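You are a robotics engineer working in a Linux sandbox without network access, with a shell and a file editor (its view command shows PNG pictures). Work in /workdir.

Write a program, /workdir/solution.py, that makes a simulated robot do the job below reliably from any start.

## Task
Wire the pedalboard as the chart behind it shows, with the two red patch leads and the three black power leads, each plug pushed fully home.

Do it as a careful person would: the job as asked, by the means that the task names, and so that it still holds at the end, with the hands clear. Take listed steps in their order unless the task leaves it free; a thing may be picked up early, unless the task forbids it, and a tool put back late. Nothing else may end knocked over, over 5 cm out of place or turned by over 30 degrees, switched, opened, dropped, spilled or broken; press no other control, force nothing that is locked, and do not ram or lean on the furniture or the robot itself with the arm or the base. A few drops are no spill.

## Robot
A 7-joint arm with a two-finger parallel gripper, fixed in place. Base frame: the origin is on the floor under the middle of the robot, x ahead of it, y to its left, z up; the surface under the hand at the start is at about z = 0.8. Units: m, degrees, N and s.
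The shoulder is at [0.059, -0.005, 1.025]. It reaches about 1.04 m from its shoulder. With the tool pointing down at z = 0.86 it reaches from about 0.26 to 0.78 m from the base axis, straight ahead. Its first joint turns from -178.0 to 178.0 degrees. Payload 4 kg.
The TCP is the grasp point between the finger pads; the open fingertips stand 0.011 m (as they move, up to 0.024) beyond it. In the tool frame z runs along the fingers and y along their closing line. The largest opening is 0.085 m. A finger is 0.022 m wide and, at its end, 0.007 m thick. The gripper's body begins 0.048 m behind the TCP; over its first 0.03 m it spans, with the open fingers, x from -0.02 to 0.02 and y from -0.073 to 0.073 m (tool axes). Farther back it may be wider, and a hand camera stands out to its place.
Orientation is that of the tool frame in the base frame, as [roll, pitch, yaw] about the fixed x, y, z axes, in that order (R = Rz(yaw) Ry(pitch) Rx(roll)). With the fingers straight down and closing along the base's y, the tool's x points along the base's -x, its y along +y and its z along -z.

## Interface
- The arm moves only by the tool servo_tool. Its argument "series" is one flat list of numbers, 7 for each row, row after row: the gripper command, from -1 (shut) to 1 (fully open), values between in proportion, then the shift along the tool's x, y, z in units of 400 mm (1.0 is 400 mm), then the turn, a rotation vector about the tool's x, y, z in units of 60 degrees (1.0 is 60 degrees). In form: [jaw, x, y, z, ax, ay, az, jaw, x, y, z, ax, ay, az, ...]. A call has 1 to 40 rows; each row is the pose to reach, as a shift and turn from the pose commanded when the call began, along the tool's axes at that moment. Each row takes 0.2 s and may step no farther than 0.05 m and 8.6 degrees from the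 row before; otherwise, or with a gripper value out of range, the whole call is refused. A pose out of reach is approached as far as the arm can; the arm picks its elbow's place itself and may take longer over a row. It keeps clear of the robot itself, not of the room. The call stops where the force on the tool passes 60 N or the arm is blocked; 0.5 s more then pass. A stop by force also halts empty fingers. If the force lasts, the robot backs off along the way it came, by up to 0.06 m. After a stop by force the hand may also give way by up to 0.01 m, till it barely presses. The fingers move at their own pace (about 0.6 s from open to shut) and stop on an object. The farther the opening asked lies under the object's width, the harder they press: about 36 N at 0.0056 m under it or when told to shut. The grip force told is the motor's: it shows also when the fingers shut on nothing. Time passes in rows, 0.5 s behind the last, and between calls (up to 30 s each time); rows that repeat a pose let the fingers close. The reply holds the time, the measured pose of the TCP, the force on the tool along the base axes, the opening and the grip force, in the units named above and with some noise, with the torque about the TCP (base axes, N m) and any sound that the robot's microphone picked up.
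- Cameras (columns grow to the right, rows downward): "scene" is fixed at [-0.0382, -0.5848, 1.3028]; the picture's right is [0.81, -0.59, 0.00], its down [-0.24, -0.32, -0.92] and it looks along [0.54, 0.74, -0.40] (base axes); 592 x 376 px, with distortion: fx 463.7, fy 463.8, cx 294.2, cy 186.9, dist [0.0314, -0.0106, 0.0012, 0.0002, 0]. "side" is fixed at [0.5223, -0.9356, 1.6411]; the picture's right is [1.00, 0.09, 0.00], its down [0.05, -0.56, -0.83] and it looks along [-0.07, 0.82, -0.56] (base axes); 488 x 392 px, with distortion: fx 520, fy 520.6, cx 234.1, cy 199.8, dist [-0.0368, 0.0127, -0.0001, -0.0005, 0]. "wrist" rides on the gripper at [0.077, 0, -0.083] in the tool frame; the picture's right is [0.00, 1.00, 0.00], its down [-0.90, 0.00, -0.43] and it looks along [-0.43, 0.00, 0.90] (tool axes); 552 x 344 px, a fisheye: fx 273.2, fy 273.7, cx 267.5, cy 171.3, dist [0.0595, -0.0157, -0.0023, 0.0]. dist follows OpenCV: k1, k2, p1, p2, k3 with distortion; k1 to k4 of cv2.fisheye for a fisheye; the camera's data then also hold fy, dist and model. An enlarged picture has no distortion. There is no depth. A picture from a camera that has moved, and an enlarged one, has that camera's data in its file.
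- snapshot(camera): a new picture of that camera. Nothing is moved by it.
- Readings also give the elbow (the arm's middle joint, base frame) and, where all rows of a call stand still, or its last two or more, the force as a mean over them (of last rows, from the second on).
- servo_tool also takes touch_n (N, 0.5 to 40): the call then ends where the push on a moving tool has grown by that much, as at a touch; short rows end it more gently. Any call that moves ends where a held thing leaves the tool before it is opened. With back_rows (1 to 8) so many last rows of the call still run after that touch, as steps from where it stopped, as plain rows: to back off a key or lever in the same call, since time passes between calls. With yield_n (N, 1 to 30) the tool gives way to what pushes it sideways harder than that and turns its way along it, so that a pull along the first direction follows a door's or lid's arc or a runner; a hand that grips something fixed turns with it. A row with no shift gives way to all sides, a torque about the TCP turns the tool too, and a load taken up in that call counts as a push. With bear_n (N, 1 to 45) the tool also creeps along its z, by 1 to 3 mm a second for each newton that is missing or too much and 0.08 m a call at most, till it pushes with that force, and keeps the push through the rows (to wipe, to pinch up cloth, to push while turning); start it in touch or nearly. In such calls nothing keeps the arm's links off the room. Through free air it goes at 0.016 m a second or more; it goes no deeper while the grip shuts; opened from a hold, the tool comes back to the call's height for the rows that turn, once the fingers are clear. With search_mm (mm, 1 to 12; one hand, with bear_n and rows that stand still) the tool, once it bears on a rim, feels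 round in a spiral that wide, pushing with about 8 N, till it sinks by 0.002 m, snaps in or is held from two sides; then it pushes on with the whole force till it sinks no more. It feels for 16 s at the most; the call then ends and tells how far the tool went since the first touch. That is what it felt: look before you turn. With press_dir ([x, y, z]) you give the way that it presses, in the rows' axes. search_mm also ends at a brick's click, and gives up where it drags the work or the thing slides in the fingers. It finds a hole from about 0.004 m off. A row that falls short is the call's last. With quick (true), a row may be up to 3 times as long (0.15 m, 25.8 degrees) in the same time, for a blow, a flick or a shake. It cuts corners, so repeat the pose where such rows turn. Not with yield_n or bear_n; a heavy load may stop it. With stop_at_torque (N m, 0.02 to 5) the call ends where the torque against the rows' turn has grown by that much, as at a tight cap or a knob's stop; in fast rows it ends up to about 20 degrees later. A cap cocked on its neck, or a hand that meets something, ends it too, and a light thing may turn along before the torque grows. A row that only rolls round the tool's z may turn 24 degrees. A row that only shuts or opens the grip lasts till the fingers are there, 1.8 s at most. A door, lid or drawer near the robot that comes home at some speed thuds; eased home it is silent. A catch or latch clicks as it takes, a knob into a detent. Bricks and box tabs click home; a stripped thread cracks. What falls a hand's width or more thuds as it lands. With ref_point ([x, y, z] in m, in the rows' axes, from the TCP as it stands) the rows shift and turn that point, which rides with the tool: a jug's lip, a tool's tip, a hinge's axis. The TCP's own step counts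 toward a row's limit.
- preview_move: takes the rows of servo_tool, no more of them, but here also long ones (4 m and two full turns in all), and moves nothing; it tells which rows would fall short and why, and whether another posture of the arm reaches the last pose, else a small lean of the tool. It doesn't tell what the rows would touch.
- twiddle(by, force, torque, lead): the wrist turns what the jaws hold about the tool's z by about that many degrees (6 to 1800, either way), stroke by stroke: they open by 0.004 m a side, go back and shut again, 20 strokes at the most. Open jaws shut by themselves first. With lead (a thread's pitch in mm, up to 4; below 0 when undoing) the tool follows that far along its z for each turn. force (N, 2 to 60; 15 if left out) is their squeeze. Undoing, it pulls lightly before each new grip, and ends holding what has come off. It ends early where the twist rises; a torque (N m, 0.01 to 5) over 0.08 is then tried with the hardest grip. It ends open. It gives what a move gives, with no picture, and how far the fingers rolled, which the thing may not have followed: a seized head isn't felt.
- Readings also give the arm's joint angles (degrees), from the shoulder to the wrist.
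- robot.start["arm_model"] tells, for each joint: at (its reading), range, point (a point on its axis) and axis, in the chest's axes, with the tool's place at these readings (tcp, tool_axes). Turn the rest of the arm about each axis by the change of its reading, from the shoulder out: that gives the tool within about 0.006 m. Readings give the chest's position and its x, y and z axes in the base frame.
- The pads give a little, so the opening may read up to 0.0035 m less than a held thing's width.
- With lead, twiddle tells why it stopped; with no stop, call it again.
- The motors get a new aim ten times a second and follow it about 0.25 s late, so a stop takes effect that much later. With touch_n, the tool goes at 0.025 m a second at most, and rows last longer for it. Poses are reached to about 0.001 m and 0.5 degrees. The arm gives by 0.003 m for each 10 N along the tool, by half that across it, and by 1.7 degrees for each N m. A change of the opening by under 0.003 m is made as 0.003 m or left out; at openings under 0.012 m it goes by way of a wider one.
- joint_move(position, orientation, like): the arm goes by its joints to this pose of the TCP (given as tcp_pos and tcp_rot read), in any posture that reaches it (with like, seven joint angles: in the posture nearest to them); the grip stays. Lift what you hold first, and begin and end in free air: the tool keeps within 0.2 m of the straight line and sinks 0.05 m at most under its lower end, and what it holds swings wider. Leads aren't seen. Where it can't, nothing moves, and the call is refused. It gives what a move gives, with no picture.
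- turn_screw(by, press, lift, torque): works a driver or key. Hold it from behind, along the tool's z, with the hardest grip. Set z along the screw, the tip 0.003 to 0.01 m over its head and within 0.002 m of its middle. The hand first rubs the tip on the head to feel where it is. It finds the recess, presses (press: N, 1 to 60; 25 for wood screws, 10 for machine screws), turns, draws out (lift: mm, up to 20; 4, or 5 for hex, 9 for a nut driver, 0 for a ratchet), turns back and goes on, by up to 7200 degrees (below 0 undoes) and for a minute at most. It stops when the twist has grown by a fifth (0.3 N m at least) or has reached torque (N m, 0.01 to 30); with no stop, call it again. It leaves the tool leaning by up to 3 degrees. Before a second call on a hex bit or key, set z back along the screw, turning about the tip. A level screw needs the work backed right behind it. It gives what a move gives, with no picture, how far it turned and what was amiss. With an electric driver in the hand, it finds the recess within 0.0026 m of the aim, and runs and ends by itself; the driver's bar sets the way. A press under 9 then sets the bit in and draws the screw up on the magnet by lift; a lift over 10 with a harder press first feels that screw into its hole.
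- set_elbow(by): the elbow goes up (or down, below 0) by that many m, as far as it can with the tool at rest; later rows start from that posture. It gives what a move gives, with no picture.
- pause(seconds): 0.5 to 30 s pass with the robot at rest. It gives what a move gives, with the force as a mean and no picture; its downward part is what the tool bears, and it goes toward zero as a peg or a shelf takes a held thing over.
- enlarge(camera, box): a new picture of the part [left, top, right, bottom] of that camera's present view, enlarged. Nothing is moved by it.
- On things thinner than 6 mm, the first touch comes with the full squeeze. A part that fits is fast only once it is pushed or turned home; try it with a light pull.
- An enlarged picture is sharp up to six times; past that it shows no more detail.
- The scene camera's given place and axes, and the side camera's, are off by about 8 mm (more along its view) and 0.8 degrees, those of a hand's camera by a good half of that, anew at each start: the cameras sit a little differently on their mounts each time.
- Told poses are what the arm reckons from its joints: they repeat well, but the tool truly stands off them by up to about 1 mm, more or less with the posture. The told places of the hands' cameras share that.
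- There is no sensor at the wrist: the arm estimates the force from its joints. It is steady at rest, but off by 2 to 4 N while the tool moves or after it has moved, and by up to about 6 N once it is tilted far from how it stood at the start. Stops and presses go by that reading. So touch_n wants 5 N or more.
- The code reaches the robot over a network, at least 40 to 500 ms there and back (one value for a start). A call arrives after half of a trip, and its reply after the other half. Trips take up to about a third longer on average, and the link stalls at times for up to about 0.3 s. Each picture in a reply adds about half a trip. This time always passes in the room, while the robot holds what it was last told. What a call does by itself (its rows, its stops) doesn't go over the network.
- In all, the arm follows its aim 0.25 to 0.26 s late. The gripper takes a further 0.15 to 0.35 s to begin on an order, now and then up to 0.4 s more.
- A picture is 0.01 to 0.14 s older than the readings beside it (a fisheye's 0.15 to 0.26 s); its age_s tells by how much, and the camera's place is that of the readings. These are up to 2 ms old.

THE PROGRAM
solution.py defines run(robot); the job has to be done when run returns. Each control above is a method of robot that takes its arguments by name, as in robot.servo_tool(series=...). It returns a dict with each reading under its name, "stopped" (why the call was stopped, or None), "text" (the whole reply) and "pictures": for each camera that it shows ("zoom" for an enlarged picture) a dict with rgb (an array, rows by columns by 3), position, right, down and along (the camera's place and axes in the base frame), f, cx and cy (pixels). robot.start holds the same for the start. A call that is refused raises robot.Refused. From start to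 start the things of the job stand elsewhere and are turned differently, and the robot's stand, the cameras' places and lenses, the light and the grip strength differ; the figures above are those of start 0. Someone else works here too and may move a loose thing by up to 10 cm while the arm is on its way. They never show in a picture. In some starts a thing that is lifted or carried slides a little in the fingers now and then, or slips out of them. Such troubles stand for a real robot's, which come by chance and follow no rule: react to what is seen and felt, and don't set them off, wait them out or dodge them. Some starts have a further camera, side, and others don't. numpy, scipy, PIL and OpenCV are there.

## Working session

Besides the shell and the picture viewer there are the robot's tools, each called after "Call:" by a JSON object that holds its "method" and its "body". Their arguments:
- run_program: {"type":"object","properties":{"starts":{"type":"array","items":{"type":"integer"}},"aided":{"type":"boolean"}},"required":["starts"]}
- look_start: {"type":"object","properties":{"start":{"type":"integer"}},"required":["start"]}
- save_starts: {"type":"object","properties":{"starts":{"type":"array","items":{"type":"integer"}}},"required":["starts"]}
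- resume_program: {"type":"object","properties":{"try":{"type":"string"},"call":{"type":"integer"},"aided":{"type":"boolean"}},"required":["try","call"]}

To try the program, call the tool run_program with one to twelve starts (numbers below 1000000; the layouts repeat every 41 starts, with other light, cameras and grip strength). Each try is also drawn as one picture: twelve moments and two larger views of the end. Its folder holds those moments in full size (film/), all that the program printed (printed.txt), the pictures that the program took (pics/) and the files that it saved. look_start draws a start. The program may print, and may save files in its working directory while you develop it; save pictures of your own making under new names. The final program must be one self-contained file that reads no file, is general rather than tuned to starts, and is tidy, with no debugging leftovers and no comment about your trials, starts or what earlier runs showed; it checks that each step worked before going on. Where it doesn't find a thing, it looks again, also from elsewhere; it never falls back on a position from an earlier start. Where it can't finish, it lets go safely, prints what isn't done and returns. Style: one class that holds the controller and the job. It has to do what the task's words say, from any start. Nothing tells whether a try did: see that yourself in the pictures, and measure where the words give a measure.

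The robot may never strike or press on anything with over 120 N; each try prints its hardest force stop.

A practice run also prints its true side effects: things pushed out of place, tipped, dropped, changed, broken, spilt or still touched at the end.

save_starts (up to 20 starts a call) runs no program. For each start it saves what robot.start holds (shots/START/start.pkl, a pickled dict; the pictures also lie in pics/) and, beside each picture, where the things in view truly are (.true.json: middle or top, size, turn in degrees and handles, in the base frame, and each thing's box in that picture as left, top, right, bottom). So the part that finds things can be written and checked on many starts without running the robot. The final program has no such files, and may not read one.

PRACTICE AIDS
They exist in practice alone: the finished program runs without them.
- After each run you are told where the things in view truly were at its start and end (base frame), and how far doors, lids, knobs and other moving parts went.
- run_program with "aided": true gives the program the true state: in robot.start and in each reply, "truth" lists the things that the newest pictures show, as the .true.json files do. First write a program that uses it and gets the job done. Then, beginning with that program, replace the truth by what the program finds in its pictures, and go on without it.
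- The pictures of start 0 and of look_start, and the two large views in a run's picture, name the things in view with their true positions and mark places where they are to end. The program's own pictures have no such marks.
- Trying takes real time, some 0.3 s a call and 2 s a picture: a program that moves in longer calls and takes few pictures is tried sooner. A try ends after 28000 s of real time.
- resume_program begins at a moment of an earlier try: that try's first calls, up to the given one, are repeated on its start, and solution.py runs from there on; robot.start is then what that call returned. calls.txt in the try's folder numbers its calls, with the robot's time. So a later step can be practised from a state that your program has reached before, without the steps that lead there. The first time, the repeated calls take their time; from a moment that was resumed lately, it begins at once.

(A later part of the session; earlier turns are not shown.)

```bash
cd /workdir && cat src/50_leads.py src/67_inhand.py
```

```text
    # ------------------------------------------------------------------ seeing the leads

    def table_view(self, pictures, middle, heading, size, resolution):
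        """Pictures from one place laid onto a level plane, with soft masks of the red and black things."""
        across, down = self.direction(heading - 90) * resolution, -self.direction(heading) * resolution
        columns, rows = (int(side / resolution) for side in size)
        origin = middle - across * columns / 2 - down * rows / 2
        shade, seen = np.ones((rows, columns, 3), np.float32), np.zeros((rows, columns), bool)
        window = int(0.032 / resolution) | 1
        for picture in pictures:
            image, covered = self.rectify(picture, origin, across, down, columns, rows)
            image = cv2.GaussianBlur(image.astype(np.float32) + 2, (0, 0), 0.6)
            ground = cv2.morphologyEx(cv2.blur(image, (3, 3)), cv2.MORPH_CLOSE, np.ones((window, window)))
            shade[covered] = (image / cv2.blur(ground, (5, 5)))[covered]
            seen |= covered
        view = SimpleNamespace(origin=origin, across=across, down=down, resolution=resolution,
                               eye=pictures[0]['position'], shade=shade.mean(2))
        if self.seam is None:
            self.seam = self.find_seam(view)
        red, green, blue = cv2.split(shade)
        redness = np.clip(((red - (green + blue) / 2) / (red + (green + blue) / 2 + 0.1) - 0.12) / 0.2, 0, 1)
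        blackness = np.clip((0.72 - view.shade) / 0.3, 0, 1) * (1 - redness)
        inside = self.inside_seam(self.view_points(view, np.mgrid[:columns, :rows].T))
        blackness = np.where(np.abs(inside) < 0.006,
                             cv2.morphologyEx(blackness, cv2.MORPH_OPEN, self.disc(0.0024 / resolution)), blackness)
        outline = self.view_pixels(view, self.to_base(
            [[x, side * (half + 0.004), z] for x in (-0.003, BOARD_DEPTH) for side in (-1, 1)
             for half, z in ((BOARD_HALF_LENGTH, 0.0), (BOARD_HALF_LENGTH, 0.033), (PEDALS_HALF_LENGTH, 0.08))]))
        view.hidden = (~seen).astype(np.float32)
        cv2.fillConvexPoly(view.hidden, cv2.convexHull(outline.round().astype(np.int32)), 1.0)
        view.mask = {'red': redness * (1 - view.hidden), 'black': blackness * (1 - view.hidden)}
        view.hidden[inside < -TABLE_LIP] = 1
        # Shadows count a little as black, but never as something in the way.
        view.leads = np.maximum(view.mask['red'], view.mask['black'] * np.clip((0.5 - view.shade) / 0.1, 0, 1))
        return view

    def find_seam(self, view):
        """The dark line along the table's front edge, as a point on it and the way inward."""
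        depths, slopes = (grid.reshape(-1, 1) for grid in np.meshgrid(np.arange(0.18, 0.32, 0.0005),
                                                                      np.arange(-0.2, 0.2, 0.002)))
        y = np.linspace(-0.35, 0.35, 71) + 0 * depths
        lines = self.to_base(np.stack([slopes * y - depths, y, 0 * y], -1))
        ridges = cv2.morphologyEx(view.shade, cv2.MORPH_BLACKHAT, np.ones((5, 1)))
        darkness = np.minimum(self.sample(ridges, self.view_pixels(view, lines)), 0.2).mean(1)
        best = darkness.argmax()
        depth, slope = (depths[best, 0], slopes[best, 0]) if darkness[best] > 0.1 else (TABLE_DEPTH, 0.0)
        return self.to_base([-depth, 0, 0]), self.direction(self.board[2] - np.degrees(np.arctan(slope)))

    def inside_seam(self, points):
        return (points - self.seam[0]) @ self.seam[1]

    @staticmethod
    def view_pixels(view, points):
        """Where points appear in a table view."""
        rays = np.asarray(points, float) - view.eye
        hits = view.eye + rays * (view.origin[2] - view.eye[2]) / rays[..., 2:]
        return (hits - view.origin) @ np.column_stack([view.across, view.down]) / view.resolution ** 2

    @staticmethod
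    def view_points(view, pixels):
        return view.origin + np.asarray(pixels, float) @ np.array([view.across, view.down])

    @staticmethod
    def sample(image, pixels):
        flat = pixels.reshape(-1, pixels.shape[-2], 2).astype(np.float32)
        values = [cv2.remap(image, part[..., 0], part[..., 1], cv2.INTER_LINEAR)
                  for part in np.array_split(flat, 1 + len(flat) // 30000)]
        return np.concatenate(values).reshape(pixels.shape[:-1])

    def plug_scores(self, view, colour, middles, headings):
        """How well a plug fits the view, for each given middle of its body and heading."""
        shape = PLUGS[colour]
        own, black = view.mask[colour], view.mask['black']
        either = np.maximum(own, 0.8 * view.mask['black' if colour == 'red' else 'red'])
        ahead = np.stack([np.cos(np.radians(headings)), np.sin(np.radians(headings)), 0 * headings], -1)
        left = np.cross(UP, ahead)
        slant = (middles - view.eye) / (view.eye[2] - middles[:, 2:])
        # A round body seen at a slant looks wider and longer.
        wider = np.hypot(1, (slant * left).sum(1))[:, None]
        longer = np.abs((slant * ahead).sum(1))[:, None]
        half, radius, margin = shape.body / 2, shape.width / 2, 0.0011

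        def mean(mask, along, aside):
            along, aside = np.broadcast_arrays(along + 0 * wider, aside + 0 * wider)
            points = middles[:, None] + along[..., None] * ahead[:, None] + aside[..., None] * left[:, None]
            return self.sample(mask, self.view_pixels(view, points)).mean(1)

        flank = np.tile(np.linspace(-0.85, 0.85, 7), 2) * half
        sides = np.repeat([-1, 1], 7)
        shoulders = np.array([-0.8, -0.7, 0.7, 0.8]) * radius
        end = half + 0.66 * radius * longer
        body = mean(either, flank, sides * (radius * wider - margin))
        core = mean(own, flank, sides * radius * 0.35)
        flanks = mean(own, flank, sides * (radius * wider + margin))
        front = mean(either, end - margin, shoulders * wider) - mean(own, end + margin, shoulders * wider)
        rear = mean(either, margin - end, shoulders * wider) - mean(own, -end - 2 * margin, shoulders * wider)
        boot = mean(black, -half - np.linspace(0.4, 0.8, 4) * shape.boot, 0)
        cable = mean(either, -half - shape.boot - np.linspace(0.002, 0.008, 4), 0)
        beyond = mean(own, half + np.linspace(0.004, 0.02, 8), 0)
        return (0.3 * body + 0.2 * core - 0.35 * flanks + 0.16 * front + 0.08 * rear
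                + 0.14 * boot + 0.12 * cable - 0.15 * beyond)

    def fit_plug(self, view, colour, middle, heading, reach, swing):
        """The best fitting plug within `reach` of a point and `swing` degrees of a heading."""
        step, angle_step = 0.0015, 7.5
        while step > 0.0001:
            offsets = np.arange(-round(reach / step), round(reach / step) + 1) * step
            angles = np.arange(-round(swing / angle_step), round(swing / angle_step) + 1) * angle_step
            x, y, angle = (grid.ravel() for grid in np.meshgrid(offsets, offsets, angles))
            middles = middle + np.column_stack([x, y, 0 * x])
            scores = self.plug_scores(view, colour, middles, heading + angle)
            best = scores.argmax()
            middle, heading = middles[best], heading + angle[best]
            reach, swing, step, angle_step = step, angle_step, step / 3, angle_step / 3
        return SimpleNamespace(colour=colour, middle=middle, heading=heading, pitch=0.0, score=scores[best])

    def find_plugs(self, view, colour):
        """The plugs of a colour that lie on the table."""
        solid = cv2.morphologyEx((view.mask[colour] > 0.5).astype(np.uint8), cv2.MORPH_CLOSE, self.disc(3))
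        depth = cv2.distanceTransform(solid, cv2.DIST_L2, 5) * view.resolution
        depth = cv2.GaussianBlur(depth, (0, 0), 0.002 / view.resolution) * (1 - view.hidden)
        fits = []
        while depth.max() > 0.21 * PLUGS[colour].width and len(fits) < 60:
            pixel = cv2.minMaxLoc(depth)[3]
            cv2.circle(depth, pixel, int(0.009 / view.resolution), 0, -1)
            fits.append(self.fit_plug(view, colour, self.view_points(view, pixel), 0.0, 0.006, 180))
        plugs = []
        for fit in sorted(fits, key=lambda fit: -fit.score):
            least = 0.58 if self.inside_seam(fit.middle) > 0.005 else 0.72
            if fit.score > least and not any(self.overlap(fit, plug) for plug in plugs):
                plugs.append(fit)
        return plugs

    def overlap(self, plug, other):
        offset = plug.middle - other.middle
        return (abs(offset @ self.direction(other.heading)) < 0.026
                and abs(offset @ self.direction(other.heading + 90)) < 0.008)

    def along_plug(self, plug, distance):
        """The point of a plug's axis that lies so far behind its tip."""
        shape, pitch = PLUGS[plug.colour], np.radians(plug.pitch)
        axis = self.direction(plug.heading) * np.cos(pitch) + UP * np.sin(pitch)
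        return plug.middle + axis * (shape.shaft + shape.body / 2 - distance)

    def cable_end(self, view, plug):
        """The pixel at which a plug's cable leaves it, and its way there as an angle in the view."""
        shape = PLUGS[plug.colour]
        front, back = self.view_pixels(view, [plug.middle,
                                              self.along_plug(plug, shape.shaft + shape.body + shape.boot)])
        return back, np.arctan2(*(back - front)[::-1])

    def trace(self, view, plug, others):
        """Follows a plug's cable by a beam search. Gives the cost and the path to each other plug.

        The best path of a cable's length, wherever it ends, becomes the plug's cable for the time being.
        One that leaves the table is taken to hang down there.
        """
        stride = 0.006 / view.resolution
        other_colour = 'black' if plug.colour == 'red' else 'red'
        cable = np.max([view.mask[plug.colour], 0.7 * view.mask[other_colour], 0.6 * view.hidden], 0)
        cable = np.minimum(cv2.GaussianBlur(cable, (0, 0), 0.0008 / view.resolution) / 0.8, 1)
        turns = np.radians([0, 5, -5, 11, -11, 19, -19, 30, -30, 44, -44])
        ends = [self.cable_end(view, other) for other in others]
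        start, way = self.cable_end(view, plug)
        paths, ways, costs = start[None, None], np.array([way]), np.zeros(1)
        best, hanging = [(np.inf, None)] * len(others), (np.inf, None)
        for count in range(1, 72):
            parents = np.repeat(np.arange(len(ways)), len(turns))
            ways = (ways[:, None] + turns).ravel()
            steps = stride * np.column_stack([np.cos(ways), np.sin(ways)])
            points = paths[parents, -1, None] + steps[:, None] * np.array([[0.33], [0.67], [1]])
            costs = (costs[:, None] + 2 * turns ** 2).ravel() + 1.5 * (1 - self.sample(cable, points)).mean(1)
            cells = np.column_stack([points[:, -1] * 5 / stride, ways % (2 * np.pi) / 0.15]).round()
            order = costs.argsort()
            keep = order[np.sort(np.unique(cells[order] @ [1e6, 1e2, 1], return_index=True)[1])[:900]]
            paths = np.concatenate([paths[parents[keep]], points[keep, -1:]], 1)
            ways, costs = ways[keep], costs[keep]
            over = np.flatnonzero(self.inside_seam(self.view_points(view, paths[:, -1])) < -TABLE_LIP)
            if count < 58 and len(over) and costs[over[0]] < hanging[0]:
                hanging = costs[over[0]], self.view_points(view, paths[over[0]])
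            if count == 58:
                plug.cable = self.view_points(view, paths[0])
                if hanging[0] < costs[0] + 0.5:
                    beyond = 0.006 * np.arange(1, 60 - len(hanging[1]))[:, None] * self.seam[1]
                    plug.cable = np.vstack([hanging[1], hanging[1][-1] - beyond])
            for index, (end, end_way) in enumerate(ends):
                misses = np.linalg.norm(paths[:, -1] - end, axis=1) / stride
                totals = (costs + 2 * np.maximum(misses - 0.6, 0) + 3 * (1 + np.cos(ways - end_way))
                          + 0.5 * max(abs(count - 59) - 6, 0))
                if totals.min() < best[index][0]:
                    best[index] = (totals.min(), self.view_points(view, paths[totals.argmin()]))
        plug.hanging = hanging
        return best

    def pair_up(self, view, plugs):
        """Gives each plug the partner at its cable's other end, and that cable's path, or None."""
        traces = [self.trace(view, plug, plugs) for plug in plugs]
        for first, second in combinations(range(len(plugs)), 2):
            # Two cables that leave the table may be one that hangs over the edge.
            (cost, path), (other_cost, other_path) = plugs[first].hanging, plugs[second].hanging
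            if cost + other_cost + 4 < traces[first][second][0]:
                rest = 60 - len(path) - len(other_path)
                if 0.006 * (rest + 3) > np.linalg.norm(path[-1] - other_path[-1]) and 0 < rest < 30:
                    bend = np.linspace(path[-1], other_path[-1], rest + 2)[1:-1] - 0.006 * self.seam[1]
                    traces[first][second] = cost + other_cost + 4, np.vstack([path, bend, other_path[::-1]])

        def pair_cost(first, second):
            cost = min(traces[first][second][0], traces[second][first][0], 30)
            leads = plugs[first].lead, plugs[second].lead
            cost += 20 * sum(max(0.74 - plugs[index].score, 0) for index in (first, second))
            return cost if None in leads else cost - 3 if leads[0] == leads[1] else cost + 8

        def cheapest(rest):
            if not rest:
                return 0.0, []
            first, options = rest[0], []
            for second in rest:
                cost, pairs = cheapest([index for index in rest if index not in (first, second)])
                if second == first:
                    options.append((cost + np.clip(80 * (plugs[first].score - 0.6), 0, 20), pairs))
                else:
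                    options.append((cost + pair_cost(first, second), pairs + [(first, second)]))
            return min(options)

        for plug in plugs:
            plug.partner = None
        for first, second in cheapest(list(range(len(plugs))))[1]:
            (cost, path), (back_cost, back_path) = traces[first][second], traces[second][first]
            path = path if cost < back_cost else back_path[::-1]
            plugs[first].partner, plugs[first].cable = plugs[second], path
            plugs[second].partner, plugs[second].cable = plugs[first], path[::-1]

    def guess_partner(self, plug):
        """Gives a plug the partner that must lie hidden at the end of its cable."""
        shape, way = PLUGS[plug.colour], plug.cable[-1] - plug.cable[-4]
        heading = np.degrees(np.arctan2(way[1], way[0]))
        middle = plug.cable[-1] + (shape.boot + shape.body / 2) * self.direction(heading)
        plug.partner = SimpleNamespace(colour=plug.colour, middle=middle, heading=heading, pitch=0.0, score=0.0,
                                       partner=plug, cable=plug.cable[::-1])
        return plug.partner

    def plug_outline(self, plug, eye):
        """Points of a plug's outline as seen from behind and above: their places, outward ways and parts."""
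        shape = PLUGS[plug.colour]
        tip = self.along_plug(plug, 0)
        axis = tip - self.along_plug(plug, 1)
        side = np.cross(plug.middle - eye, axis)
        side /= np.linalg.norm(side)
        top = np.cross(side, axis)
        top *= np.sign(top @ (eye - plug.middle))
        radius, back = shape.width / 2, shape.shaft + shape.body
        outline = []
        for sign in (-1, 1):
            for distance in np.linspace(shape.shaft + 0.002, back - 0.002, 12):
                outline.append((tip - distance * axis + sign * radius * side, sign * side, 'flank'))
            for share in np.linspace(0.5, 0.85, 5):
                width = np.interp(share, (0, 1), shape.boot_widths)
                outline.append((tip - (back + share * shape.boot) * axis + sign * width / 2 * side,
                                sign * side, 'boot'))
        for angle in np.radians(np.linspace(-40, 40, 9)):
            rim = (radius - 0.0003) * (np.sin(angle) * side + np.cos(angle) * top)
            outline.append((tip - (shape.shaft + 0.0003) * axis + rim, axis, 'front'))
        return [np.array(column) for column in zip(*outline)]

    def find_edges(self, picture, plug, reach):
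        """Where a plug's outline lies in a picture: pixels, their outward ways per metre, and which are clear."""
        points, outward, parts = self.plug_outline(plug, picture['position'])
        pixels = self.project(picture, points)
        ways = (self.project(picture, points + 0.001 * outward) - pixels) / 0.001
        red, green, _ = cv2.split(cv2.GaussianBlur(picture['rgb'].astype(np.float32), (0, 0), 1.0))
        offsets = np.arange(-reach, reach, 0.00005)
        probes = pixels[:, None] + offsets[:, None] * ways[:, None]
        profiles = self.sample(-np.sqrt(red / np.percentile(red, 80)), probes)
        if plug.colour == 'red':
            profiles[parts != 'boot'] = self.sample((red - green) / (red + green + 40), probes)[parts != 'boot']
        drops = profiles[:, :-10] - profiles[:, 10:]
        peaks = drops.max(1, keepdims=True)
        near = np.abs(np.arange(drops.shape[1]) - drops.argmax(1)[:, None]) < 8
        weights = np.maximum(drops - 0.6 * peaks, 0) * near + 1e-9
        found = weights @ offsets[5:-5] / weights.sum(1)
        return pixels + found[:, None] * ways, ways, peaks[:, 0] > 0.1, parts

    @staticmethod
    def shifted(plug, change):
        """A plug moved by x, y, z, heading and pitch."""
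        return SimpleNamespace(colour=plug.colour, middle=plug.middle + change[:3],
                               heading=plug.heading + change[3], pitch=plug.pitch + change[4])

    def fit_outline(self, pictures, plug):
        """Fits a plug's place in space to its edges in the pictures."""
        for reach in (0.0025, 0.0012):
            edges = [self.find_edges(picture, plug, reach) for picture in pictures]

            def misfits(change):
                trial, parts = self.shifted(plug, change), [change / [0.01, 0.01, 0.01, 10, 10]]
                for picture, (pixels, ways, clear, _) in zip(pictures, edges):
                    misses = self.project(picture, self.plug_outline(trial, picture['position'])[0]) - pixels
                    parts.append(((misses * ways).sum(1) / (ways * ways).sum(1))[clear] / 0.0001)
                return np.concatenate(parts)

            fit = least_squares(misfits, np.zeros(5), loss='soft_l1', x_scale=[0.001, 0.001, 0.001, 1, 1])
            plug = self.shifted(plug, fit.x)
        plug.support = np.sum(np.abs(fit.fun[5:]) < 2.5) / sum(len(edge[0]) for edge in edges)
        return plug

    # ------------------------------------------------------------------ seeing a plug in the fingers or in its socket

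    @staticmethod
    def plug_edges(colour):
        """The edges of a plug that the hand camera sees from behind and above, by name.

        Each has its points as (back from the tip, aside, up), and the way in which the picture gets lighter.
        """
        shape = PLUGS[colour]
        radius, shoulder = shape.width / 2 - 0.0003, shape.shaft + shape.body
        end, (thick, thin) = shoulder + shape.boot, np.divide(shape.boot_widths, 2)

        def arc(back, size, angles):
            return np.array([[back, size * np.sin(angle), size * np.cos(angle)] for angle in np.radians(angles)])

        front, rear = np.array([-1, 0, 0]), np.array([1, 0, 0])
        sides = np.array([[shoulder + share * shape.boot, side * (thick + share * (thin - thick)), 0]
                          for share in np.linspace(0.45, 0.75, 4) for side in (-1, 1)])
        edges = {'front': (arc(shape.shaft + 0.0006, radius, np.linspace(-55, 55, 13)), front),
                 'sides': (sides, np.sign(sides) * [0, 1, 0])}
        if colour == 'red':
            edges['shoulder'] = arc(shoulder - 0.0008, radius, [-128, -120, -112, 112, 120, 128]), rear
            edges['root'] = arc(shoulder - 0.0002, thick, np.linspace(-60, 60, 9)), front
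            edges['end'] = arc(end - 0.0006, shape.cable / 2, np.linspace(-50, 50, 7)), rear
        else:
            edges['rim'] = arc(shoulder - 0.00175, radius, np.linspace(-40, 40, 13)), rear
            edges['end'] = arc(end - 0.0013, thin, [-132, -126, -120, 120, 126, 132]), rear
        return edges

    def edge_support(self, picture, colour, place, without=None):
        """How well a plug's edges show for each of several places, to which `place` takes their points."""
        red, green, _ = cv2.split(cv2.GaussianBlur(picture['rgb'].astype(np.float32), (0, 0), 1.2))
        lightness, paleness = np.log(red + 12), 3 * (green - red) / (red + green + 30)
        supports = []
        for name, (points, way) in self.plug_edges(colour).items():
            channel = paleness if colour == 'red' and name in ('front', 'shoulder') else lightness
            darker, lighter = (self.sample(channel, self.project(picture, place(points + side * 0.0004 * way)))
                               for side in (-1, 1))
            if name != without:
                supports.append(np.tanh((lighter - darker) / PLUGS[colour].contrast).mean(1))
        return np.mean(supports, 0)

    def look_at_grip(self):
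        return self.zoom(self.pose[:3] + np.array([[-0.09, 0, 0.02], [0.034, 0, 0.02]]) @ self.axes.T)

    def see_grip(self, picture, held):
        """How the plug has slid and turned in the fingers: gives its tip in the tool frame and its lean."""
        grip = -held.tip[0] / np.cos(np.radians(held.lean))
        pivot = held.tip[2] - grip * np.sin(np.radians(held.lean))

        def in_tool(points, changes):
            slide, sink, turn, aside = changes.T[..., None]
            back, up, lean = points[:, 0] - grip + slide, points[:, 2], np.radians(held.lean - turn)
            return np.stack([back * np.cos(lean) - up * np.sin(lean), points[:, 1] + aside,
                             pivot + sink - back * np.sin(lean) - up * np.cos(lean)], -1)

        best, spans, steps = np.zeros(4), np.array([0.012, 0.004, 18, 0.0018]), np.array([0.0005, 0.001, 1.5, 0.0006])
        for _ in range(2):
            grids = np.meshgrid(*(np.arange(-span, span + step / 2, step) for span, step in zip(spans, steps)))
            changes = best + np.column_stack([grid.ravel() for grid in grids])
            support = self.edge_support(picture, held.colour,
                                        lambda points: self.pose[:3] + in_tool(points, changes) @ self.axes.T)
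            scores = (support - 0.02 * np.log1p((changes / [0.004, 0.001, 3, 0.002]) ** 2).sum(1)
                      - (changes[:, 1] / 0.005) ** 2)
            best, spans, steps = changes[scores.argmax()], steps, steps / 4
        return in_tool(np.zeros((1, 3)), best[None])[0, 0], held.lean - best[2]

    def see_seat(self, picture, index):
        """How far the plug in a socket stands out from its seat, or None if no plug is seen there."""
        colour = SOCKET_COLOUR[index]
        gaps, asides = (grid.ravel() for grid in np.meshgrid(np.arange(-0.003, PLUGS[colour].shaft, 0.0002),
                                                             np.linspace(-0.002, 0.002, 11)))
        tips = np.column_stack([PLUGS[colour].shaft - gaps, SOCKET_Y[index] + asides, SOCKET_HEIGHT + 0 * gaps])
        support = self.edge_support(picture, colour, without='front',
                                    place=lambda points: self.to_base(tips[:, None] + points * [-1, 1, 1]))
        best = (support - 0.03 * np.log1p((gaps / 0.002) ** 2)).argmax()
        return gaps[best] if support[best] > 0.45 else None
```

```bash
cd /workdir && cat src/30_board.py src/40_chart.py; cat d5.py; cat devlog.py; cat sm2.sh lg.sh t_part.py t_ch.py mkres.py; ls tries 2>/dev/null | tail -5; ls
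```

```text
    # ------------------------------------------------------------------ the board

    def colour_patches(self, image, resolution, least_area):
        """The blue and the orange patches of an image, each as [left, top, width, height, area, x, y]."""
        hue, saturation, value = cv2.split(cv2.cvtColor(image, cv2.COLOR_RGB2HSV))
        patches = []
        for low, high, least_saturation in ((195, 245, 0.45), (16, 45, 0.6)):
            mask = (hue > low) & (hue < high) & (saturation > least_saturation) & (value > 0.15)
            kernel = np.ones((int(0.018 / resolution) | 1,) * 2, np.uint8)
            mask = cv2.morphologyEx(mask.astype(np.uint8), cv2.MORPH_CLOSE, kernel)
            mask = cv2.morphologyEx(mask, cv2.MORPH_OPEN, kernel)
            _, _, stats, middles = cv2.connectedComponentsWithStats(mask)
            patches.append([patch for patch in np.hstack([stats, middles])[1:]
                            if least_area < patch[4] * resolution ** 2 < 0.04])
        return patches

    def board_by_colour(self, picture):
        """The board's rough place, from the blue and the orange pedal, or None."""
        resolution, origin = 0.003, np.array([-1.05, -1.05, self.table + 0.068])
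        balanced = dict(picture, rgb=self.white_balanced(picture['rgb']))
        image, covered = self.rectify(balanced, origin, np.array([resolution, 0, 0]),
                                      np.array([0, resolution, 0]), 700, 700)
        blues, oranges = self.colour_patches(image * covered[..., None], resolution, 0.004)
        spacing = SOCKET_Y[4] - SOCKET_Y[10]
        pairs = [(origin[:2] + blue[5:] * resolution, origin[:2] + orange[5:] * resolution)
                 for blue in blues for orange in oranges]
        misfits = [abs(np.linalg.norm(orange - blue) - spacing) for blue, orange in pairs]
        if not pairs or min(misfits) > 0.06:
            return None
        blue, orange = pairs[np.argmin(misfits)]
        left = (orange - blue) / np.linalg.norm(orange - blue)
        ahead = np.array([left[1], -left[0]])
        middle = (blue + orange) / 2 - left * (SOCKET_Y[4] + SOCKET_Y[10]) / 2 - ahead * 0.05
        return np.array([*middle, np.degrees(np.arctan2(ahead[1], ahead[0]))])

    def socket(self, index, board=None):
        return self.to_base([0, SOCKET_Y[index], SOCKET_HEIGHT], board)

    @staticmethod
    def ring_scores(image, radius):
        """For each pixel, how much it looks like the middle of a dark hole of that radius."""
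        grey = cv2.GaussianBlur(np.log(image.astype(np.float32).mean(2) + 10), (0, 0), 1.0)
        gx, gy = cv2.Sobel(grey, cv2.CV_32F, 1, 0) / 8, cv2.Sobel(grey, cv2.CV_32F, 0, 1) / 8
        weight = 1 / (np.hypot(gx, gy) + 0.02)
        reach = int(radius + 4)
        y, x = np.mgrid[-reach:reach + 1, -reach:reach + 1].astype(np.float32)
        distance = np.hypot(x, y) + 1e-6
        ring = np.exp(-(distance - radius) ** 2 / 2)
        ring /= ring.sum() * distance
        return cv2.filter2D(gx * weight, -1, ring * x) + cv2.filter2D(gy * weight, -1, ring * y)

    def find_sockets(self, picture, sockets, reach):
        """Searches a picture for sockets near their expected places. Gives {socket: pixel}."""
        resolution = 0.0002
        margin, slack = int(0.0065 / resolution), int(0.002 / resolution)
        half = int(reach / resolution) + margin
        across, down = self.direction(self.board[2] - 90) * resolution, -UP * resolution
        scores = {}
        for index in sockets:
            image, covered = self.rectify(picture, self.socket(index) - half * (across + down),
                                          across, down, 2 * half + 1, 2 * half + 1)
            radius = PLUGS[SOCKET_COLOUR[index]].rim / resolution
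            scales = (0.93, 1.0, 1.07) if reach > 0.01 else (1.0,)
            scores[index] = np.max([self.ring_scores(image, radius * scale) for scale in scales], 0) * covered
        joint = sum(cv2.dilate(score, self.disc(2 * slack)) + 0.1 * score for score in scores.values())
        best = np.array(cv2.minMaxLoc(joint[margin:-margin, margin:-margin])[3]) + margin
        found = {}
        for index, score in scores.items():
            x, y = best - 2 * slack
            _, peak, _, (dx, dy) = cv2.minMaxLoc(score[y:y + 4 * slack + 1, x:x + 4 * slack + 1])
            if peak > 0.4:
                near = np.maximum(score[y + dy - 3:y + dy + 4, x + dx - 3:x + dx + 4] - 0.75 * peak, 0)
                middle = np.array([near.sum(0), near.sum(1)]) @ np.arange(-3, 4) / near.sum()
                column, row = middle + [x + dx, y + dy] - half
                found[index] = self.project(picture, self.socket(index) + column * across + row * down)
        return found

    def look_at_sockets(self, sockets, heading=0.0, distance=0.085, height=0.14, reach=0.02):
        """Views neighbouring sockets from the front. Gives a list of (picture, socket, pixel)."""
        x, y, _ = [0, SOCKET_Y[sockets].mean(), 0] - distance * self.direction(heading)
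        if not self.move(self.board_pose(x, y, height, heading)):
            return []
        span = np.ptp(SOCKET_Y[sockets]) / 2 + reach + 0.008
        picture = self.zoom(self.to_base([[0, SOCKET_Y[sockets].mean() + side * span, SOCKET_HEIGHT + rise]
                                          for side in (-1, 1) for rise in (-0.025, 0.025)]))
        return [(picture, *item) for item in self.find_sockets(picture, sockets, reach).items()]

    def fit_board(self, sightings, with_camera=False):
        """Fits the board's place, and if asked the camera's mount, to sightings of sockets."""
        def misfits(values):
            error = values[3:] if with_camera else self.wrist_error
            parts = [(self.project(self.corrected(picture, error), self.socket(index, values[:3])) - pixel)
                     * 0.2 / picture['f'] / 0.0003 for picture, index, pixel in sightings]
            return np.concatenate([*parts, error[:3] / 0.005, error[3:] / 0.01,
                                   [(values[2] - self.board[2]) / 5]])

        start = np.r_[self.board, self.wrist_error if with_camera else []]
        fit = least_squares(misfits, start, loss='soft_l1', x_scale='jac')
        self.board = fit.x[:3]
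        if with_camera:
            self.wrist_error = fit.x[3:]
        return np.median(np.linalg.norm(fit.fun[:2 * len(sightings)].reshape(-1, 2), axis=1)) * 0.0003

    def calibrate(self):
        """Measures the board's place and the error of the hand camera's mount together."""
        sightings = []
        views = [(1, 0, 0.085, 0.14), (0, 0, 0.085, 0.14), (1, -35, 0.085, 0.14), (1, 35, 0.085, 0.14),
                 (1, 0, 0.13, 0.22), (2, 0, 0.04, 0.125), (3, -30, 0.085, 0.14), (3, 0, 0.085, 0.14),
                 (3, 30, 0.085, 0.14)]
        for pedal, heading, distance, height in views:
            sockets = list(range(3 * pedal, 3 * pedal + 3))
            seen = self.look_at_sockets(sockets, heading, distance, height)
            if len(seen) == 3:
                sightings += seen
                self.fit_board(sightings, with_camera=True)
        return len(sightings) >= 18 and self.fit_board(sightings, with_camera=True) < 0.001

    def locate_board(self):
        """Measures the board's place anew, from its free sockets."""
        for heading in (0, 25, -25):
            sightings = []
            for pedal in range(4):
                free = [index for index in range(3 * pedal, 3 * pedal + 3) if index not in self.filled]
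                if free:
                    sightings += self.look_at_sockets(free, heading, reach=0.012)
            span = np.ptp(SOCKET_Y[[index for _, index, _ in sightings] or [0]])
            if span > 0.2 and self.fit_board(sightings) < 0.001:
                return
        raise Unfinished('the pedalboard was lost from sight')

    def board_has_moved(self):
        """Tells from the overview whether the board has moved, and if so takes its rough new place."""
        seen = self.board_by_colour(self.snapshot())
        if seen is None:
            return False
        if self.board_look is None:
            self.board_look = seen - self.board
        change = seen - self.board_look - self.board
        moved = np.hypot(*change[:2]) + BOARD_HALF_LENGTH * abs(np.radians(change[2])) > 0.006
        if moved:
            self.board = self.board + change
        return moved

    # ------------------------------------------------------------------ the chart

    def read_chart(self, picture):
        """The leads that the chart shows, as (colour, socket, socket), or None if they don't add up."""
        resolution = 0.0015
        image, covered = self.rectify(dict(picture, rgb=self.white_balanced(picture['rgb'])),
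                                      self.to_base([WALL_X, 0.55, 0.55]),
                                      self.direction(self.board[2] - 90) * resolution,
                                      -UP * resolution, 734, 300)
        blues, oranges = self.colour_patches(image * covered[..., None], resolution, 0.004)
        paper = cv2.morphologyEx(cv2.GaussianBlur(image, (0, 0), 1), cv2.MORPH_CLOSE, np.ones((11, 11)))
        shade = image / (paper + 1e-3)
        for blue in blues:
            for orange in oranges:
                if blue[5] - orange[5] > 2 * orange[2] and abs(blue[6] - orange[6]) < orange[3] / 3:
                    leads = self.follow_chart_lines(shade, orange, blue)
                    if sorted(lead[0] for lead in leads) == ['black'] * 3 + ['red'] * 2:
                        return leads
        return None

    @staticmethod
    def follow_chart_lines(shade, orange, blue):
        """Follows the line under each socket of the chart down to its corner and pairs the corners."""
        ink = (shade[..., 1] < 0.68).astype(np.uint8)
        upright = cv2.morphologyEx(ink, cv2.MORPH_OPEN, np.ones((7, 1)))
        thick_ink = cv2.dilate(ink, np.ones((7, 1)))
        feet = [np.array([box[0] + box[2] / 2, box[1] + box[3]]) for box in (orange, blue)]
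        corners = {}
        for index, y in enumerate(SOCKET_Y):
            share = (SOCKET_Y[4] - y) / (SOCKET_Y[4] - SOCKET_Y[10])
            column, top = (feet[0] + share * (feet[1] - feet[0]) + [0, 5]).astype(int)
            if not 8 <= column < ink.shape[1] - 8:
                return []
            line, gap, reach = [], 0, 7
            for row in range(top, len(ink)):
                hits = np.flatnonzero(upright[row, column - reach:column + reach + 1])
                if len(hits):
                    column, gap, reach = column - reach + int(hits.mean() + 0.5), 0, 2
                    line.append((row, column))
                elif (gap := gap + 1) > 12:
                    break
            if len(line) >= 6 and line[0][0] < top + 8:
                red, green, _ = np.median(shade[tuple(np.transpose(line))], axis=0)
                corners[index] = ('red' if red > green + 0.2 else 'black', np.array(line[-1]) - [1, 0])
        leads = []
        for first, second in combinations(corners, 2):
            (colour, start), (other_colour, end) = corners[first], corners[second]
            along = np.linspace(start, end, 100).round().astype(int)
            if (colour == other_colour == SOCKET_COLOUR[first] == SOCKET_COLOUR[second]
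                    and abs(start[0] - end[0]) < 4 + 0.05 * abs(start[1] - end[1])
                    and thick_ink[tuple(along.T)].mean() > 0.8):
                leads.append((colour, first, second))
        ends = sorted(index for lead in leads for index in lead[1:])
        return leads if ends == sorted(corners) else []

class Dev(PedalboardWiring):
    k=0
    def save_state(s):
        st={k:v for k,v in s.robot.start.items() if k!='truth'}; st['pictures']={n:dict(p,rgb=np.zeros_like(p['rgb'])) for n,p in st['pictures'].items()}
        dump('state',dict(start=st,err=s.wrist_error))
    def prepare(s):
        super().prepare(); s.save_state()
    def loose_plugs(s,view):
        P=super().loose_plugs(view); s.k+=1
        cv2.imwrite('v%02d.png'%s.k,draw(s,view,P)); dump('view%02d'%s.k,dict(view={k:(v.astype(np.float16) if getattr(v,'ndim',0)==2 else v) for k,v in view.__dict__.items() if k!='mask'},mask={k:v.astype(np.float16) for k,v in view.mask.items()},board=s.board,filled=dict(s.filled),chart=s.chart,truth=truth_plugs(s.robot,s)))
        print('PLUGS',s.k,[(p.colour[0],s.to_board(p.middle)[:2].round(3).tolist(),round(s.wrap(p.heading-s.board[2])),round(float(p.score),2),p.is_last) for p in P])
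        return P
    def plug_in(s,view,plug,index,landing,tries):
        print('STEP',s.k,plug.colour,s.to_board(plug.middle)[:2].round(3),round(s.wrap(plug.heading-s.board[2])),'->',index,landing)
        return super().plug_in(view,plug,index,landing,tries)
    def grasp(s,plug,plan):
        print('GRASP err',plug_err(s.robot,s,plug),'pose',plan.pose[4:],'op',plan.opening)
        h=super().grasp(plug,plan); print('HELD',h); s.held=h; return h
    def rise(s):
        n=s.robot.n; super().rise()
        if s.robot.n-n>1: print('NOTE RISESTOP')
    def haul_in(s,view,plug):
        print('NOTE HAUL'); super().haul_in(view,plug)
    def make_way(s,view,plug,lead):
        print('STEP',s.k,'WAY',s.to_board(plug.middle)[:2].round(3)); super().make_way(view,plug,lead)
    def take_cable(s,*a,**k):
        p=super().take_cable(*a,**k); p is None and print('NOTE nopinch'); return p
    def set_down(s,pose):
        if s.reading['stopped']: print('NOTE held')
        super().set_down(pose)
    def plan_cable_grasp(s,view,plug,**k):
        p=super().plan_cable_grasp(view,plug,**k); print('NOTE nocable') if p is None else print('SHIFT len %.3f back %.2f'%(p.length,p.back)); return p
    def free_spot(s,view,plug):
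        p=super().free_spot(view,plug); print('SPOT',s.to_board(p.middle)[:2],round(s.wrap(p.heading-s.board[2]))); return p
    def plan_grasp(s,plug,views,*a):
        p=super().plan_grasp(plug,views,*a)
        if len(views)>1: print('PLAN %.2f'%p.cost)
        return p
    def board_has_moved(s):
        b=s.board.copy(); m=super().board_has_moved()
        if m: print('NOTE moved',((s.board-b)*[1000,1000,1]).round(1))
        return m
    def board_by_colour(s,p):
        r=super().board_by_colour(p); print('COL',None if r is None else ((r-s.board)*[1000,1000,1]).round(1)); return r
    def locate_board(s):
        b=s.board.copy(); super().locate_board(); print('NOTE located',((s.board-b)*[1000,1000,1]).round(1))
    def carry(s,held,index,landing):
        r=super().carry(held,index,landing)
        if not r: print('NOTE carryfail',s.reading['opening'],bool(s.reading['stopped']),s.to_board(s.pose).round(2))
        return r
    def way_out(s,held,n,e):
        print('NOTE DRAW'+'n'*int(n)+'e'*int(e)); return super().way_out(held,n,e)
    def nose_is_covered(s,p,v):
        r=super().nose_is_covered(p,v); r and print('NOTE nose'); return r
    def look_at_grip(s):
        p=super().look_at_grip()
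        if s.tip_depth(s.held)>-0.04: return p
        t=nearest_truth(s.robot,s,s.pose[:3]-0.02*UP)
        s.grips.append(dict(pic={k:v for k,v in p.items() if k!='told'},pose=s.pose.copy(),axes=s.axes.copy(),held=s.held.__dict__.copy(),truth=t,board=s.board.copy(),wrist=(s.wrist_place,s.wrist_axes,s.wrist_error))); dump('grips',s.grips)
        return p
    def line_up(s,held,index):
        h=super().line_up(held,index); h is None and print('NOTE nolineup'); print('HOLE',None if h is None else ((h-[0,SOCKET_Y[index],SOCKET_HEIGHT])*1000).round(1)); return h
    def see_grip(s,pic,h):
        tip,lean=super().see_grip(pic,h); t=nearest_truth(s.robot,s,s.pose[:3]-0.02*UP); c=s.axes.T@(t[1]-s.pose[:3]); L=0.035 if h.colour=='red' else 0.022
        ce=lambda tip,lean:(c-tip-L*np.array([np.cos(np.radians(lean)),0,-np.sin(np.radians(lean))]))*1000
        a,b=ce(h.tip,h.lean),ce(tip,lean)
        d=(tip-h.tip)*1000
        if abs(d[0])>3 or abs(d[2])>2 or abs(h.lean-lean)>2.5: print('GRIP g(%.1f,%.1f,%.0f)'%(d[0],d[2],h.lean-lean))
        if t[0]!='none' and (abs(b[0])>1.5 or abs(b[2])>1.5 or abs(abs(s.pose[4]-lean)-abs(t[2]-90))>2.5): print('GRIP ERR(%.1f,%.1f,%.0f|%d)'%(b[0],b[2],s.pose[4]-lean,t[2]-90))
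        return tip,lean
    def press(s,held,force,rows=7,twist=0,**o):
        b=s.snapped; super().press(held,force,rows,twist,**o)
        if o: print('NOTE search')
        if s.snapped and not b: print('PUSH F%d d%.1f'%(force,s.tip_depth(held)*1000))
        if b and force>2 and rows==4: print('PUSH >%.1f'%(s.tip_depth(held)*1000))
    def reseat(s,i,gap):
        print('NOTE RESEAT',i); super().reseat(i,gap)
    def push_home(s,held,*a):
        r=super().push_home(held,*a)
        if not r: print('PUSH FAIL d%.1f'%(s.tip_depth(held)*1000))
        return r
    def see_seat(s,pic,i):
        g=super().see_seat(pic,i); (g is None or g>0.0005) and print('SEAT %d:%s'%(i,g if g is None else round(g*1000,1))); s.seats.append((i,{k:v for k,v in pic.items() if k!='told'},s.board.copy())); dump('seats',s.seats); return g
    def guess_partner(s,p):
        r=super().guess_partner(p); print('NOTE guess',s.to_board(r.middle)[:2].round(2)); return r
    def measure_plug(s,p):
        r=super().measure_plug(p)
        if r is None: print('NOTE nomeasure')
        return r
def run(robot):
    log=Logged(robot); j=Dev(log); log.job=j; j.grips=[]
    j.seats=[]; j.do_job(); print('DONE',len(j.filled),log.n)

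import pickle, time, builtins
LOG=open('log.txt','w')
def say(*a): builtins.print(*a); print(*a)
def print(*a): builtins.print(*a,file=LOG,flush=True)
np.set_printoptions(precision=4, suppress=True, linewidth=220)
SKIP=('time','tcp_pos','tcp_rot','force','moment','opening','gripper_force','joint angles','elbow','stopped','text','truth','pictures','chest position','chest axes','arm_model',"joints allow a turn about the tool's z of")
class Logged:
    def __init__(s, robot):
        s.r=robot; s.start=robot.start; s.Refused=robot.Refused; s.n=0; s.npic=0; s.job=None; s.truth=robot.start.get('truth')
    def __getattr__(s, name):
        f=getattr(s.r,name)
        def g(**kw):
            try: r=f(**kw)
            except s.Refused as e:
                print('  REFUSED',name,e); raise
            s.n+=1
            if r.get('truth'): s.truth=r['truth']
            if r.get('pictures'):
                s.npic+=1; print(f'  #{s.n} {name} {kw}',s.job.to_board(r['tcp_pos']) if 'tcp_pos' in r and s.job.board is not None else list(r),r.get('tcp_rot'))
            else:
                j=s.job; p=np.array(r['tcp_pos'])
                b=j.to_board(p) if j is not None and j.board is not None else p
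                o={k:v for k,v in kw.items() if k not in('series','position','orientation','like')}
                print(f"  #{s.n} t{r['time']} {name[:5]}{len(kw.get('series',[]))//7} {o or ''} b={b} rot={r['tcp_rot']} F={r['force']} op={r['opening']} q={np.round(r['joint angles']).astype(int)}",r['stopped'] or '',{k:v for k,v in r.items() if k not in SKIP} or '')
            return r
        return g
def dump(name,obj): pickle.dump(obj,open(name+'.pkl','wb'))
def true_board(log):
    t=log.truth; t=t['things'] if isinstance(t,dict) else t
    for x in t or []:
        if x['name']=='pedalboard': return x
def truth_plugs(log,j):
    t=log.truth or []; t=t['things'] if isinstance(t,dict) else t
    return [(x['name'][:5],np.array(x['centre']),x['tilt']) for x in t if 'plug' in x['name']]
def nearest_truth(log,j,c):
    T=truth_plugs(log,j)
    return min(T,key=lambda t:np.linalg.norm(t[1]-c)) if T else ('none',np.zeros(3),0)
def plug_err(log,j,p):
    c=j.along_plug(p,0.035 if p.colour=='red' else 0.022); t=nearest_truth(log,j,c); e=c-t[1]
    return (np.array([e@j.direction(p.heading),e@j.direction(p.heading+90),e[2]])*1000).round(1),t[2]
def setup(robot):
    log=Logged(robot); j=PedalboardWiring(log); log.job=j
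    j.board=j.board_by_colour(robot.start['pictures']['scene'])
    j.turn_wrist_over()
    j.take_working_posture(j.overview_pose())
    j.board=j.board_by_colour(j.snapshot())
    ok=j.calibrate(); print('CAL',ok,list(j.board),list(j.wrist_error))
    return log,j
def draw(j,view,plugs):
    im=np.dstack([1-view.mask['black']-view.mask['red']]*2+[1-view.mask['black']]); im=(np.clip(im,0,1)*200+55).astype(np.uint8).copy()
    for p in plugs:
        a,b=j.view_pixels(view,[j.along_plug(p,0),p.middle]).round().astype(int)
        cv2.line(im,tuple(map(int,a)),tuple(map(int,b)),(0,200,0),1); cv2.circle(im,tuple(map(int,b)),2,(0,255,255),-1)
        cv2.putText(im,'%.2f'%p.score,(int(b[0])-10,int(b[1])-10),0,0.45,(200,0,0),1)
        if getattr(p,'cable',None) is not None:
            px=j.view_pixels(view,p.cable); cv2.polylines(im,[px.round().astype(np.int32)],False,(255,200,0),1)
            m=px[len(px)//2] if len(px)%2 else (px[len(px)//2]+px[len(px)//2-1])/2
    return im
def inhand(log,j,colour):
    t=nearest_truth(log,j,j.pose[:3]-0.02*UP); c=j.axes.T@(t[1]-j.pose[:3])
    return 'inhand true centre %s tilt %s'%((c*1000).round(1),t[2])
def allplugs(log,j,name):
    return [(j.to_board(t[1]).round(3).tolist(),t[2]) for t in truth_plugs(log,j) if t[0]==name]
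def scene(j,name):
    p=j.zoom(j.to_base([[x,y,z] for x in(0,-0.25) for y in(-0.38,0.38) for z in(0,0.2)]),'scene'); cv2.imwrite(name+'.png',p['rgb'][:,:,::-1])
#!/bin/bash
# only the steps that were not plain
/workdir/sm.sh $1 $2 | sed -E 's/ g\([^)]*\)//; s/ guess \[[^]]*\]/ G/g' | grep -vE '^[0-9]+ [rb] \[[^]]*\] [-0-9]+>[0-9]+( [-.0-9]+)? +c[0-9.]+ F1[0-9] d[0-9.]+ >[0-9.]+( G)*$' | sed -E 's/ F1[0-9] d[0-9.]+ >[0-9.]+/ ok/' | cut -c1-170
#!/bin/bash
# lg.sh RUN_START from_step to_step
awk -v a="$2" -v b="$3" '/^PLUGS /{k=$2} k>=a&&k<=b' runs/${1/_/_start}/log.txt | grep -v "enlarge\|snapshot\|^COL\|^PLUGS" | sed -E 's/ t[0-9.]+ / /; s/q=\[[^]]*\]//; s/\b0\.([0-9]{3})[0-9]*/.\1/g; s/ +/ /g; s/rot=\[([^,]*), ([^,]*), ([^]]*)\]/r\3/; s/.touch_n.: /T/; s/servo/s/; s/the push on the tool grew by/push/' | cut -c1-${4:-135}
import re,glob,sys,numpy as np
col=sys.argv[1]
for d in sorted(sum([glob.glob('runs/%s_*'%r) for r in sys.argv[2:]],[])):
    try: L=[l for l in open(d+'/log.txt') if l.startswith(('PLUGS','STEP','PUSH'))]
    except: continue
    P=None;pend=None
    for l in L:
        if l.startswith('PLUGS'):
            P=eval(l.split(' ',2)[2].replace('np.True_','True').replace('np.False_','False'))
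            last=[p for p in P if p[4]]
            if pend and last: print(d[5:].replace('start',''),pend,'=> (%.2f %.2f %d)'%(*last[0][1],last[0][2]), 'dy %.2f'%(last[0][1][1]-sy))
            pend=None
        elif l.startswith('STEP') and not any(p[4] for p in P) and l.split()[2][0]==col:
            m=re.search(r'\[\s*(\S+)\s+(\S+?)\s*\] (\S+) -> (\d+) (\S+)',l); x,y,h,i=float(m[1]),float(m[2]),int(m[3]),int(m[4])
            o=sorted([p for p in P if p[0]==col],key=lambda p:np.hypot(p[1][0]-x,p[1][1]-y)+abs(p[2]-h)/1000)[1]
            sy=[0.2302,0.1995,0.1688,0.1057,0.0750,0.0443,-0.0274,-0.0622,-0.0970,-0.1688,-0.1995,-0.2302][i]
            pend='(%.2f %.2f %d)>%d p(%.2f %.2f)'%(x,y,h,i,*o[1])+(' L%.2f'%float(m[5]) if m[5]!='None' else '')
from off import *
from itertools import product
for r in sys.argv[1:]:
    try: j,view,V=survey_of(r,1)
    except Exception as e: print(r,'ERR',str(e)[:50]); continue
    P=j.loose_plugs(view); c=j.choose(view,P)
    pairs=[(p,p.partner) for p in P if id(p)<id(p.partner)]; leads=list(j.chart)
    nm=lambda p:'%s%+d'%(p.colour[0],round(50*(j.to_board(p.middle)[1]+j.to_board(p.partner.middle)[1]))); by={p.lead:nm(p) for p in P}
    out=[]; tot=j.order_cost(pairs,leads); first=True
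    while pairs:
        o=[(j.step_cost(p,l,pairs,leads),i,l) for i,p in enumerate(pairs) for l in leads if l[0]==p[0].colour]
        if first: o=[x for x in o if c[0] in pairs[x[1]] and c[1] in x[2]] if 0 else [x for x in o if any(c[0] is q for q in pairs[x[1]]) and c[1] in x[2]]
        cst,i,l=min(o); p=pairs.pop(i); leads.remove(l); first=False
        out.append('%s>%d:%d(%.1f)'%(nm(p[0]),l[1],l[2],cst-j.order_cost(pairs,leads)))
    print(r[4:],len(P),' '.join(by[p.lead]+'<'+','.join(by[u] for u in p.under) for p in P if getattr(p,'under',None)),'|',' '.join(out))
# mkres.py 023_10 8 [extra.py] : builds solution.py that resumes at survey k of that run
import sys,pickle,base64,re,os,zlib,numpy as np
r,k=sys.argv[1],int(sys.argv[2]); d='runs/'+r.replace('_','_start')
V=pickle.load(open(d+'/view%02d.pkl'%k,'rb'))
if os.path.exists(d+'/state.pkl'): S=pickle.load(open(d+'/state.pkl','rb'))
else:
    st=pickle.load(open('shots/%s/start.pkl'%r.split('_')[1],'rb')); G=pickle.load(open(d+'/grips.pkl','rb'))[0]
    for p in st['pictures'].values(): p['rgb']=np.zeros_like(p['rgb'])
    st.pop('truth',None); S=dict(start=st,err=G['wrist'][2])
S.update(board=V['board'],filled=V['filled'],chart=V['chart'])
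n=0
for l in open(d+'/log.txt'):
    m=re.match(r'\s+#(\d+) t',l)
    if m: n=int(m[1])
    if l.startswith('PLUGS %d '%k): break
open('tmp/res.py','w').write(open('d5.py').read()+'''
import base64,zlib
def resumed(robot):
    S=pickle.loads(zlib.decompress(base64.b64decode(%r)))
    log=Logged(robot); now=robot.start; log.start=S['start']; j=Dev(log); log.job=j; j.grips=[]; j.seats=[]
    j.board,j.filled,j.chart,j.wrist_error=S['board'],S['filled'],S['chart'],S['err']
    j.pose[3]=j.board[2]; j.note(now); j.aim=j.pose; j.prepare=lambda:None; j.save_state()
    return log,j
def run(robot):
    log,j=resumed(robot); j.do_job(); print('DONE',len(j.filled),log.n)
'''%base64.b64encode(zlib.compress(pickle.dumps(S))).decode()+(open(sys.argv[3]).read() if len(sys.argv)>3 else ''))
os.system('./build.sh tmp/res.py'); print('call',n)
__pycache__
ba0.py
build.sh
d1.py
d2.py
d3.py
d4.py
d5.py
devbase.py
devdraw.py
devlog.py
ed.py
f.sh
geo.py
grid.py
hk.sh
kin.py
lg.sh
mkres.py
mont.py
mv.py
off.py
pics
ring.py
runs
shots
show.sh
showp.py
sm.sh
sm2.sh
solution.py
src
start0
t_ch.py
t_chart.py
t_coarse.py
t_det.py
t_edge.py
t_edge2.py
t_g2.py
t_g3.py
t_g4.py
t_go.py
t_grip.py
t_grip0.py
t_grip1.py
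t_lay.py
t_mos.py
t_nose.py
t_part.py
t_seam.py
t_seat.py
t_seat2.py
t_seat3.py
t_shade.py
t_sv.py
t_sv2.py
tmp
vis.py
x1.py
```

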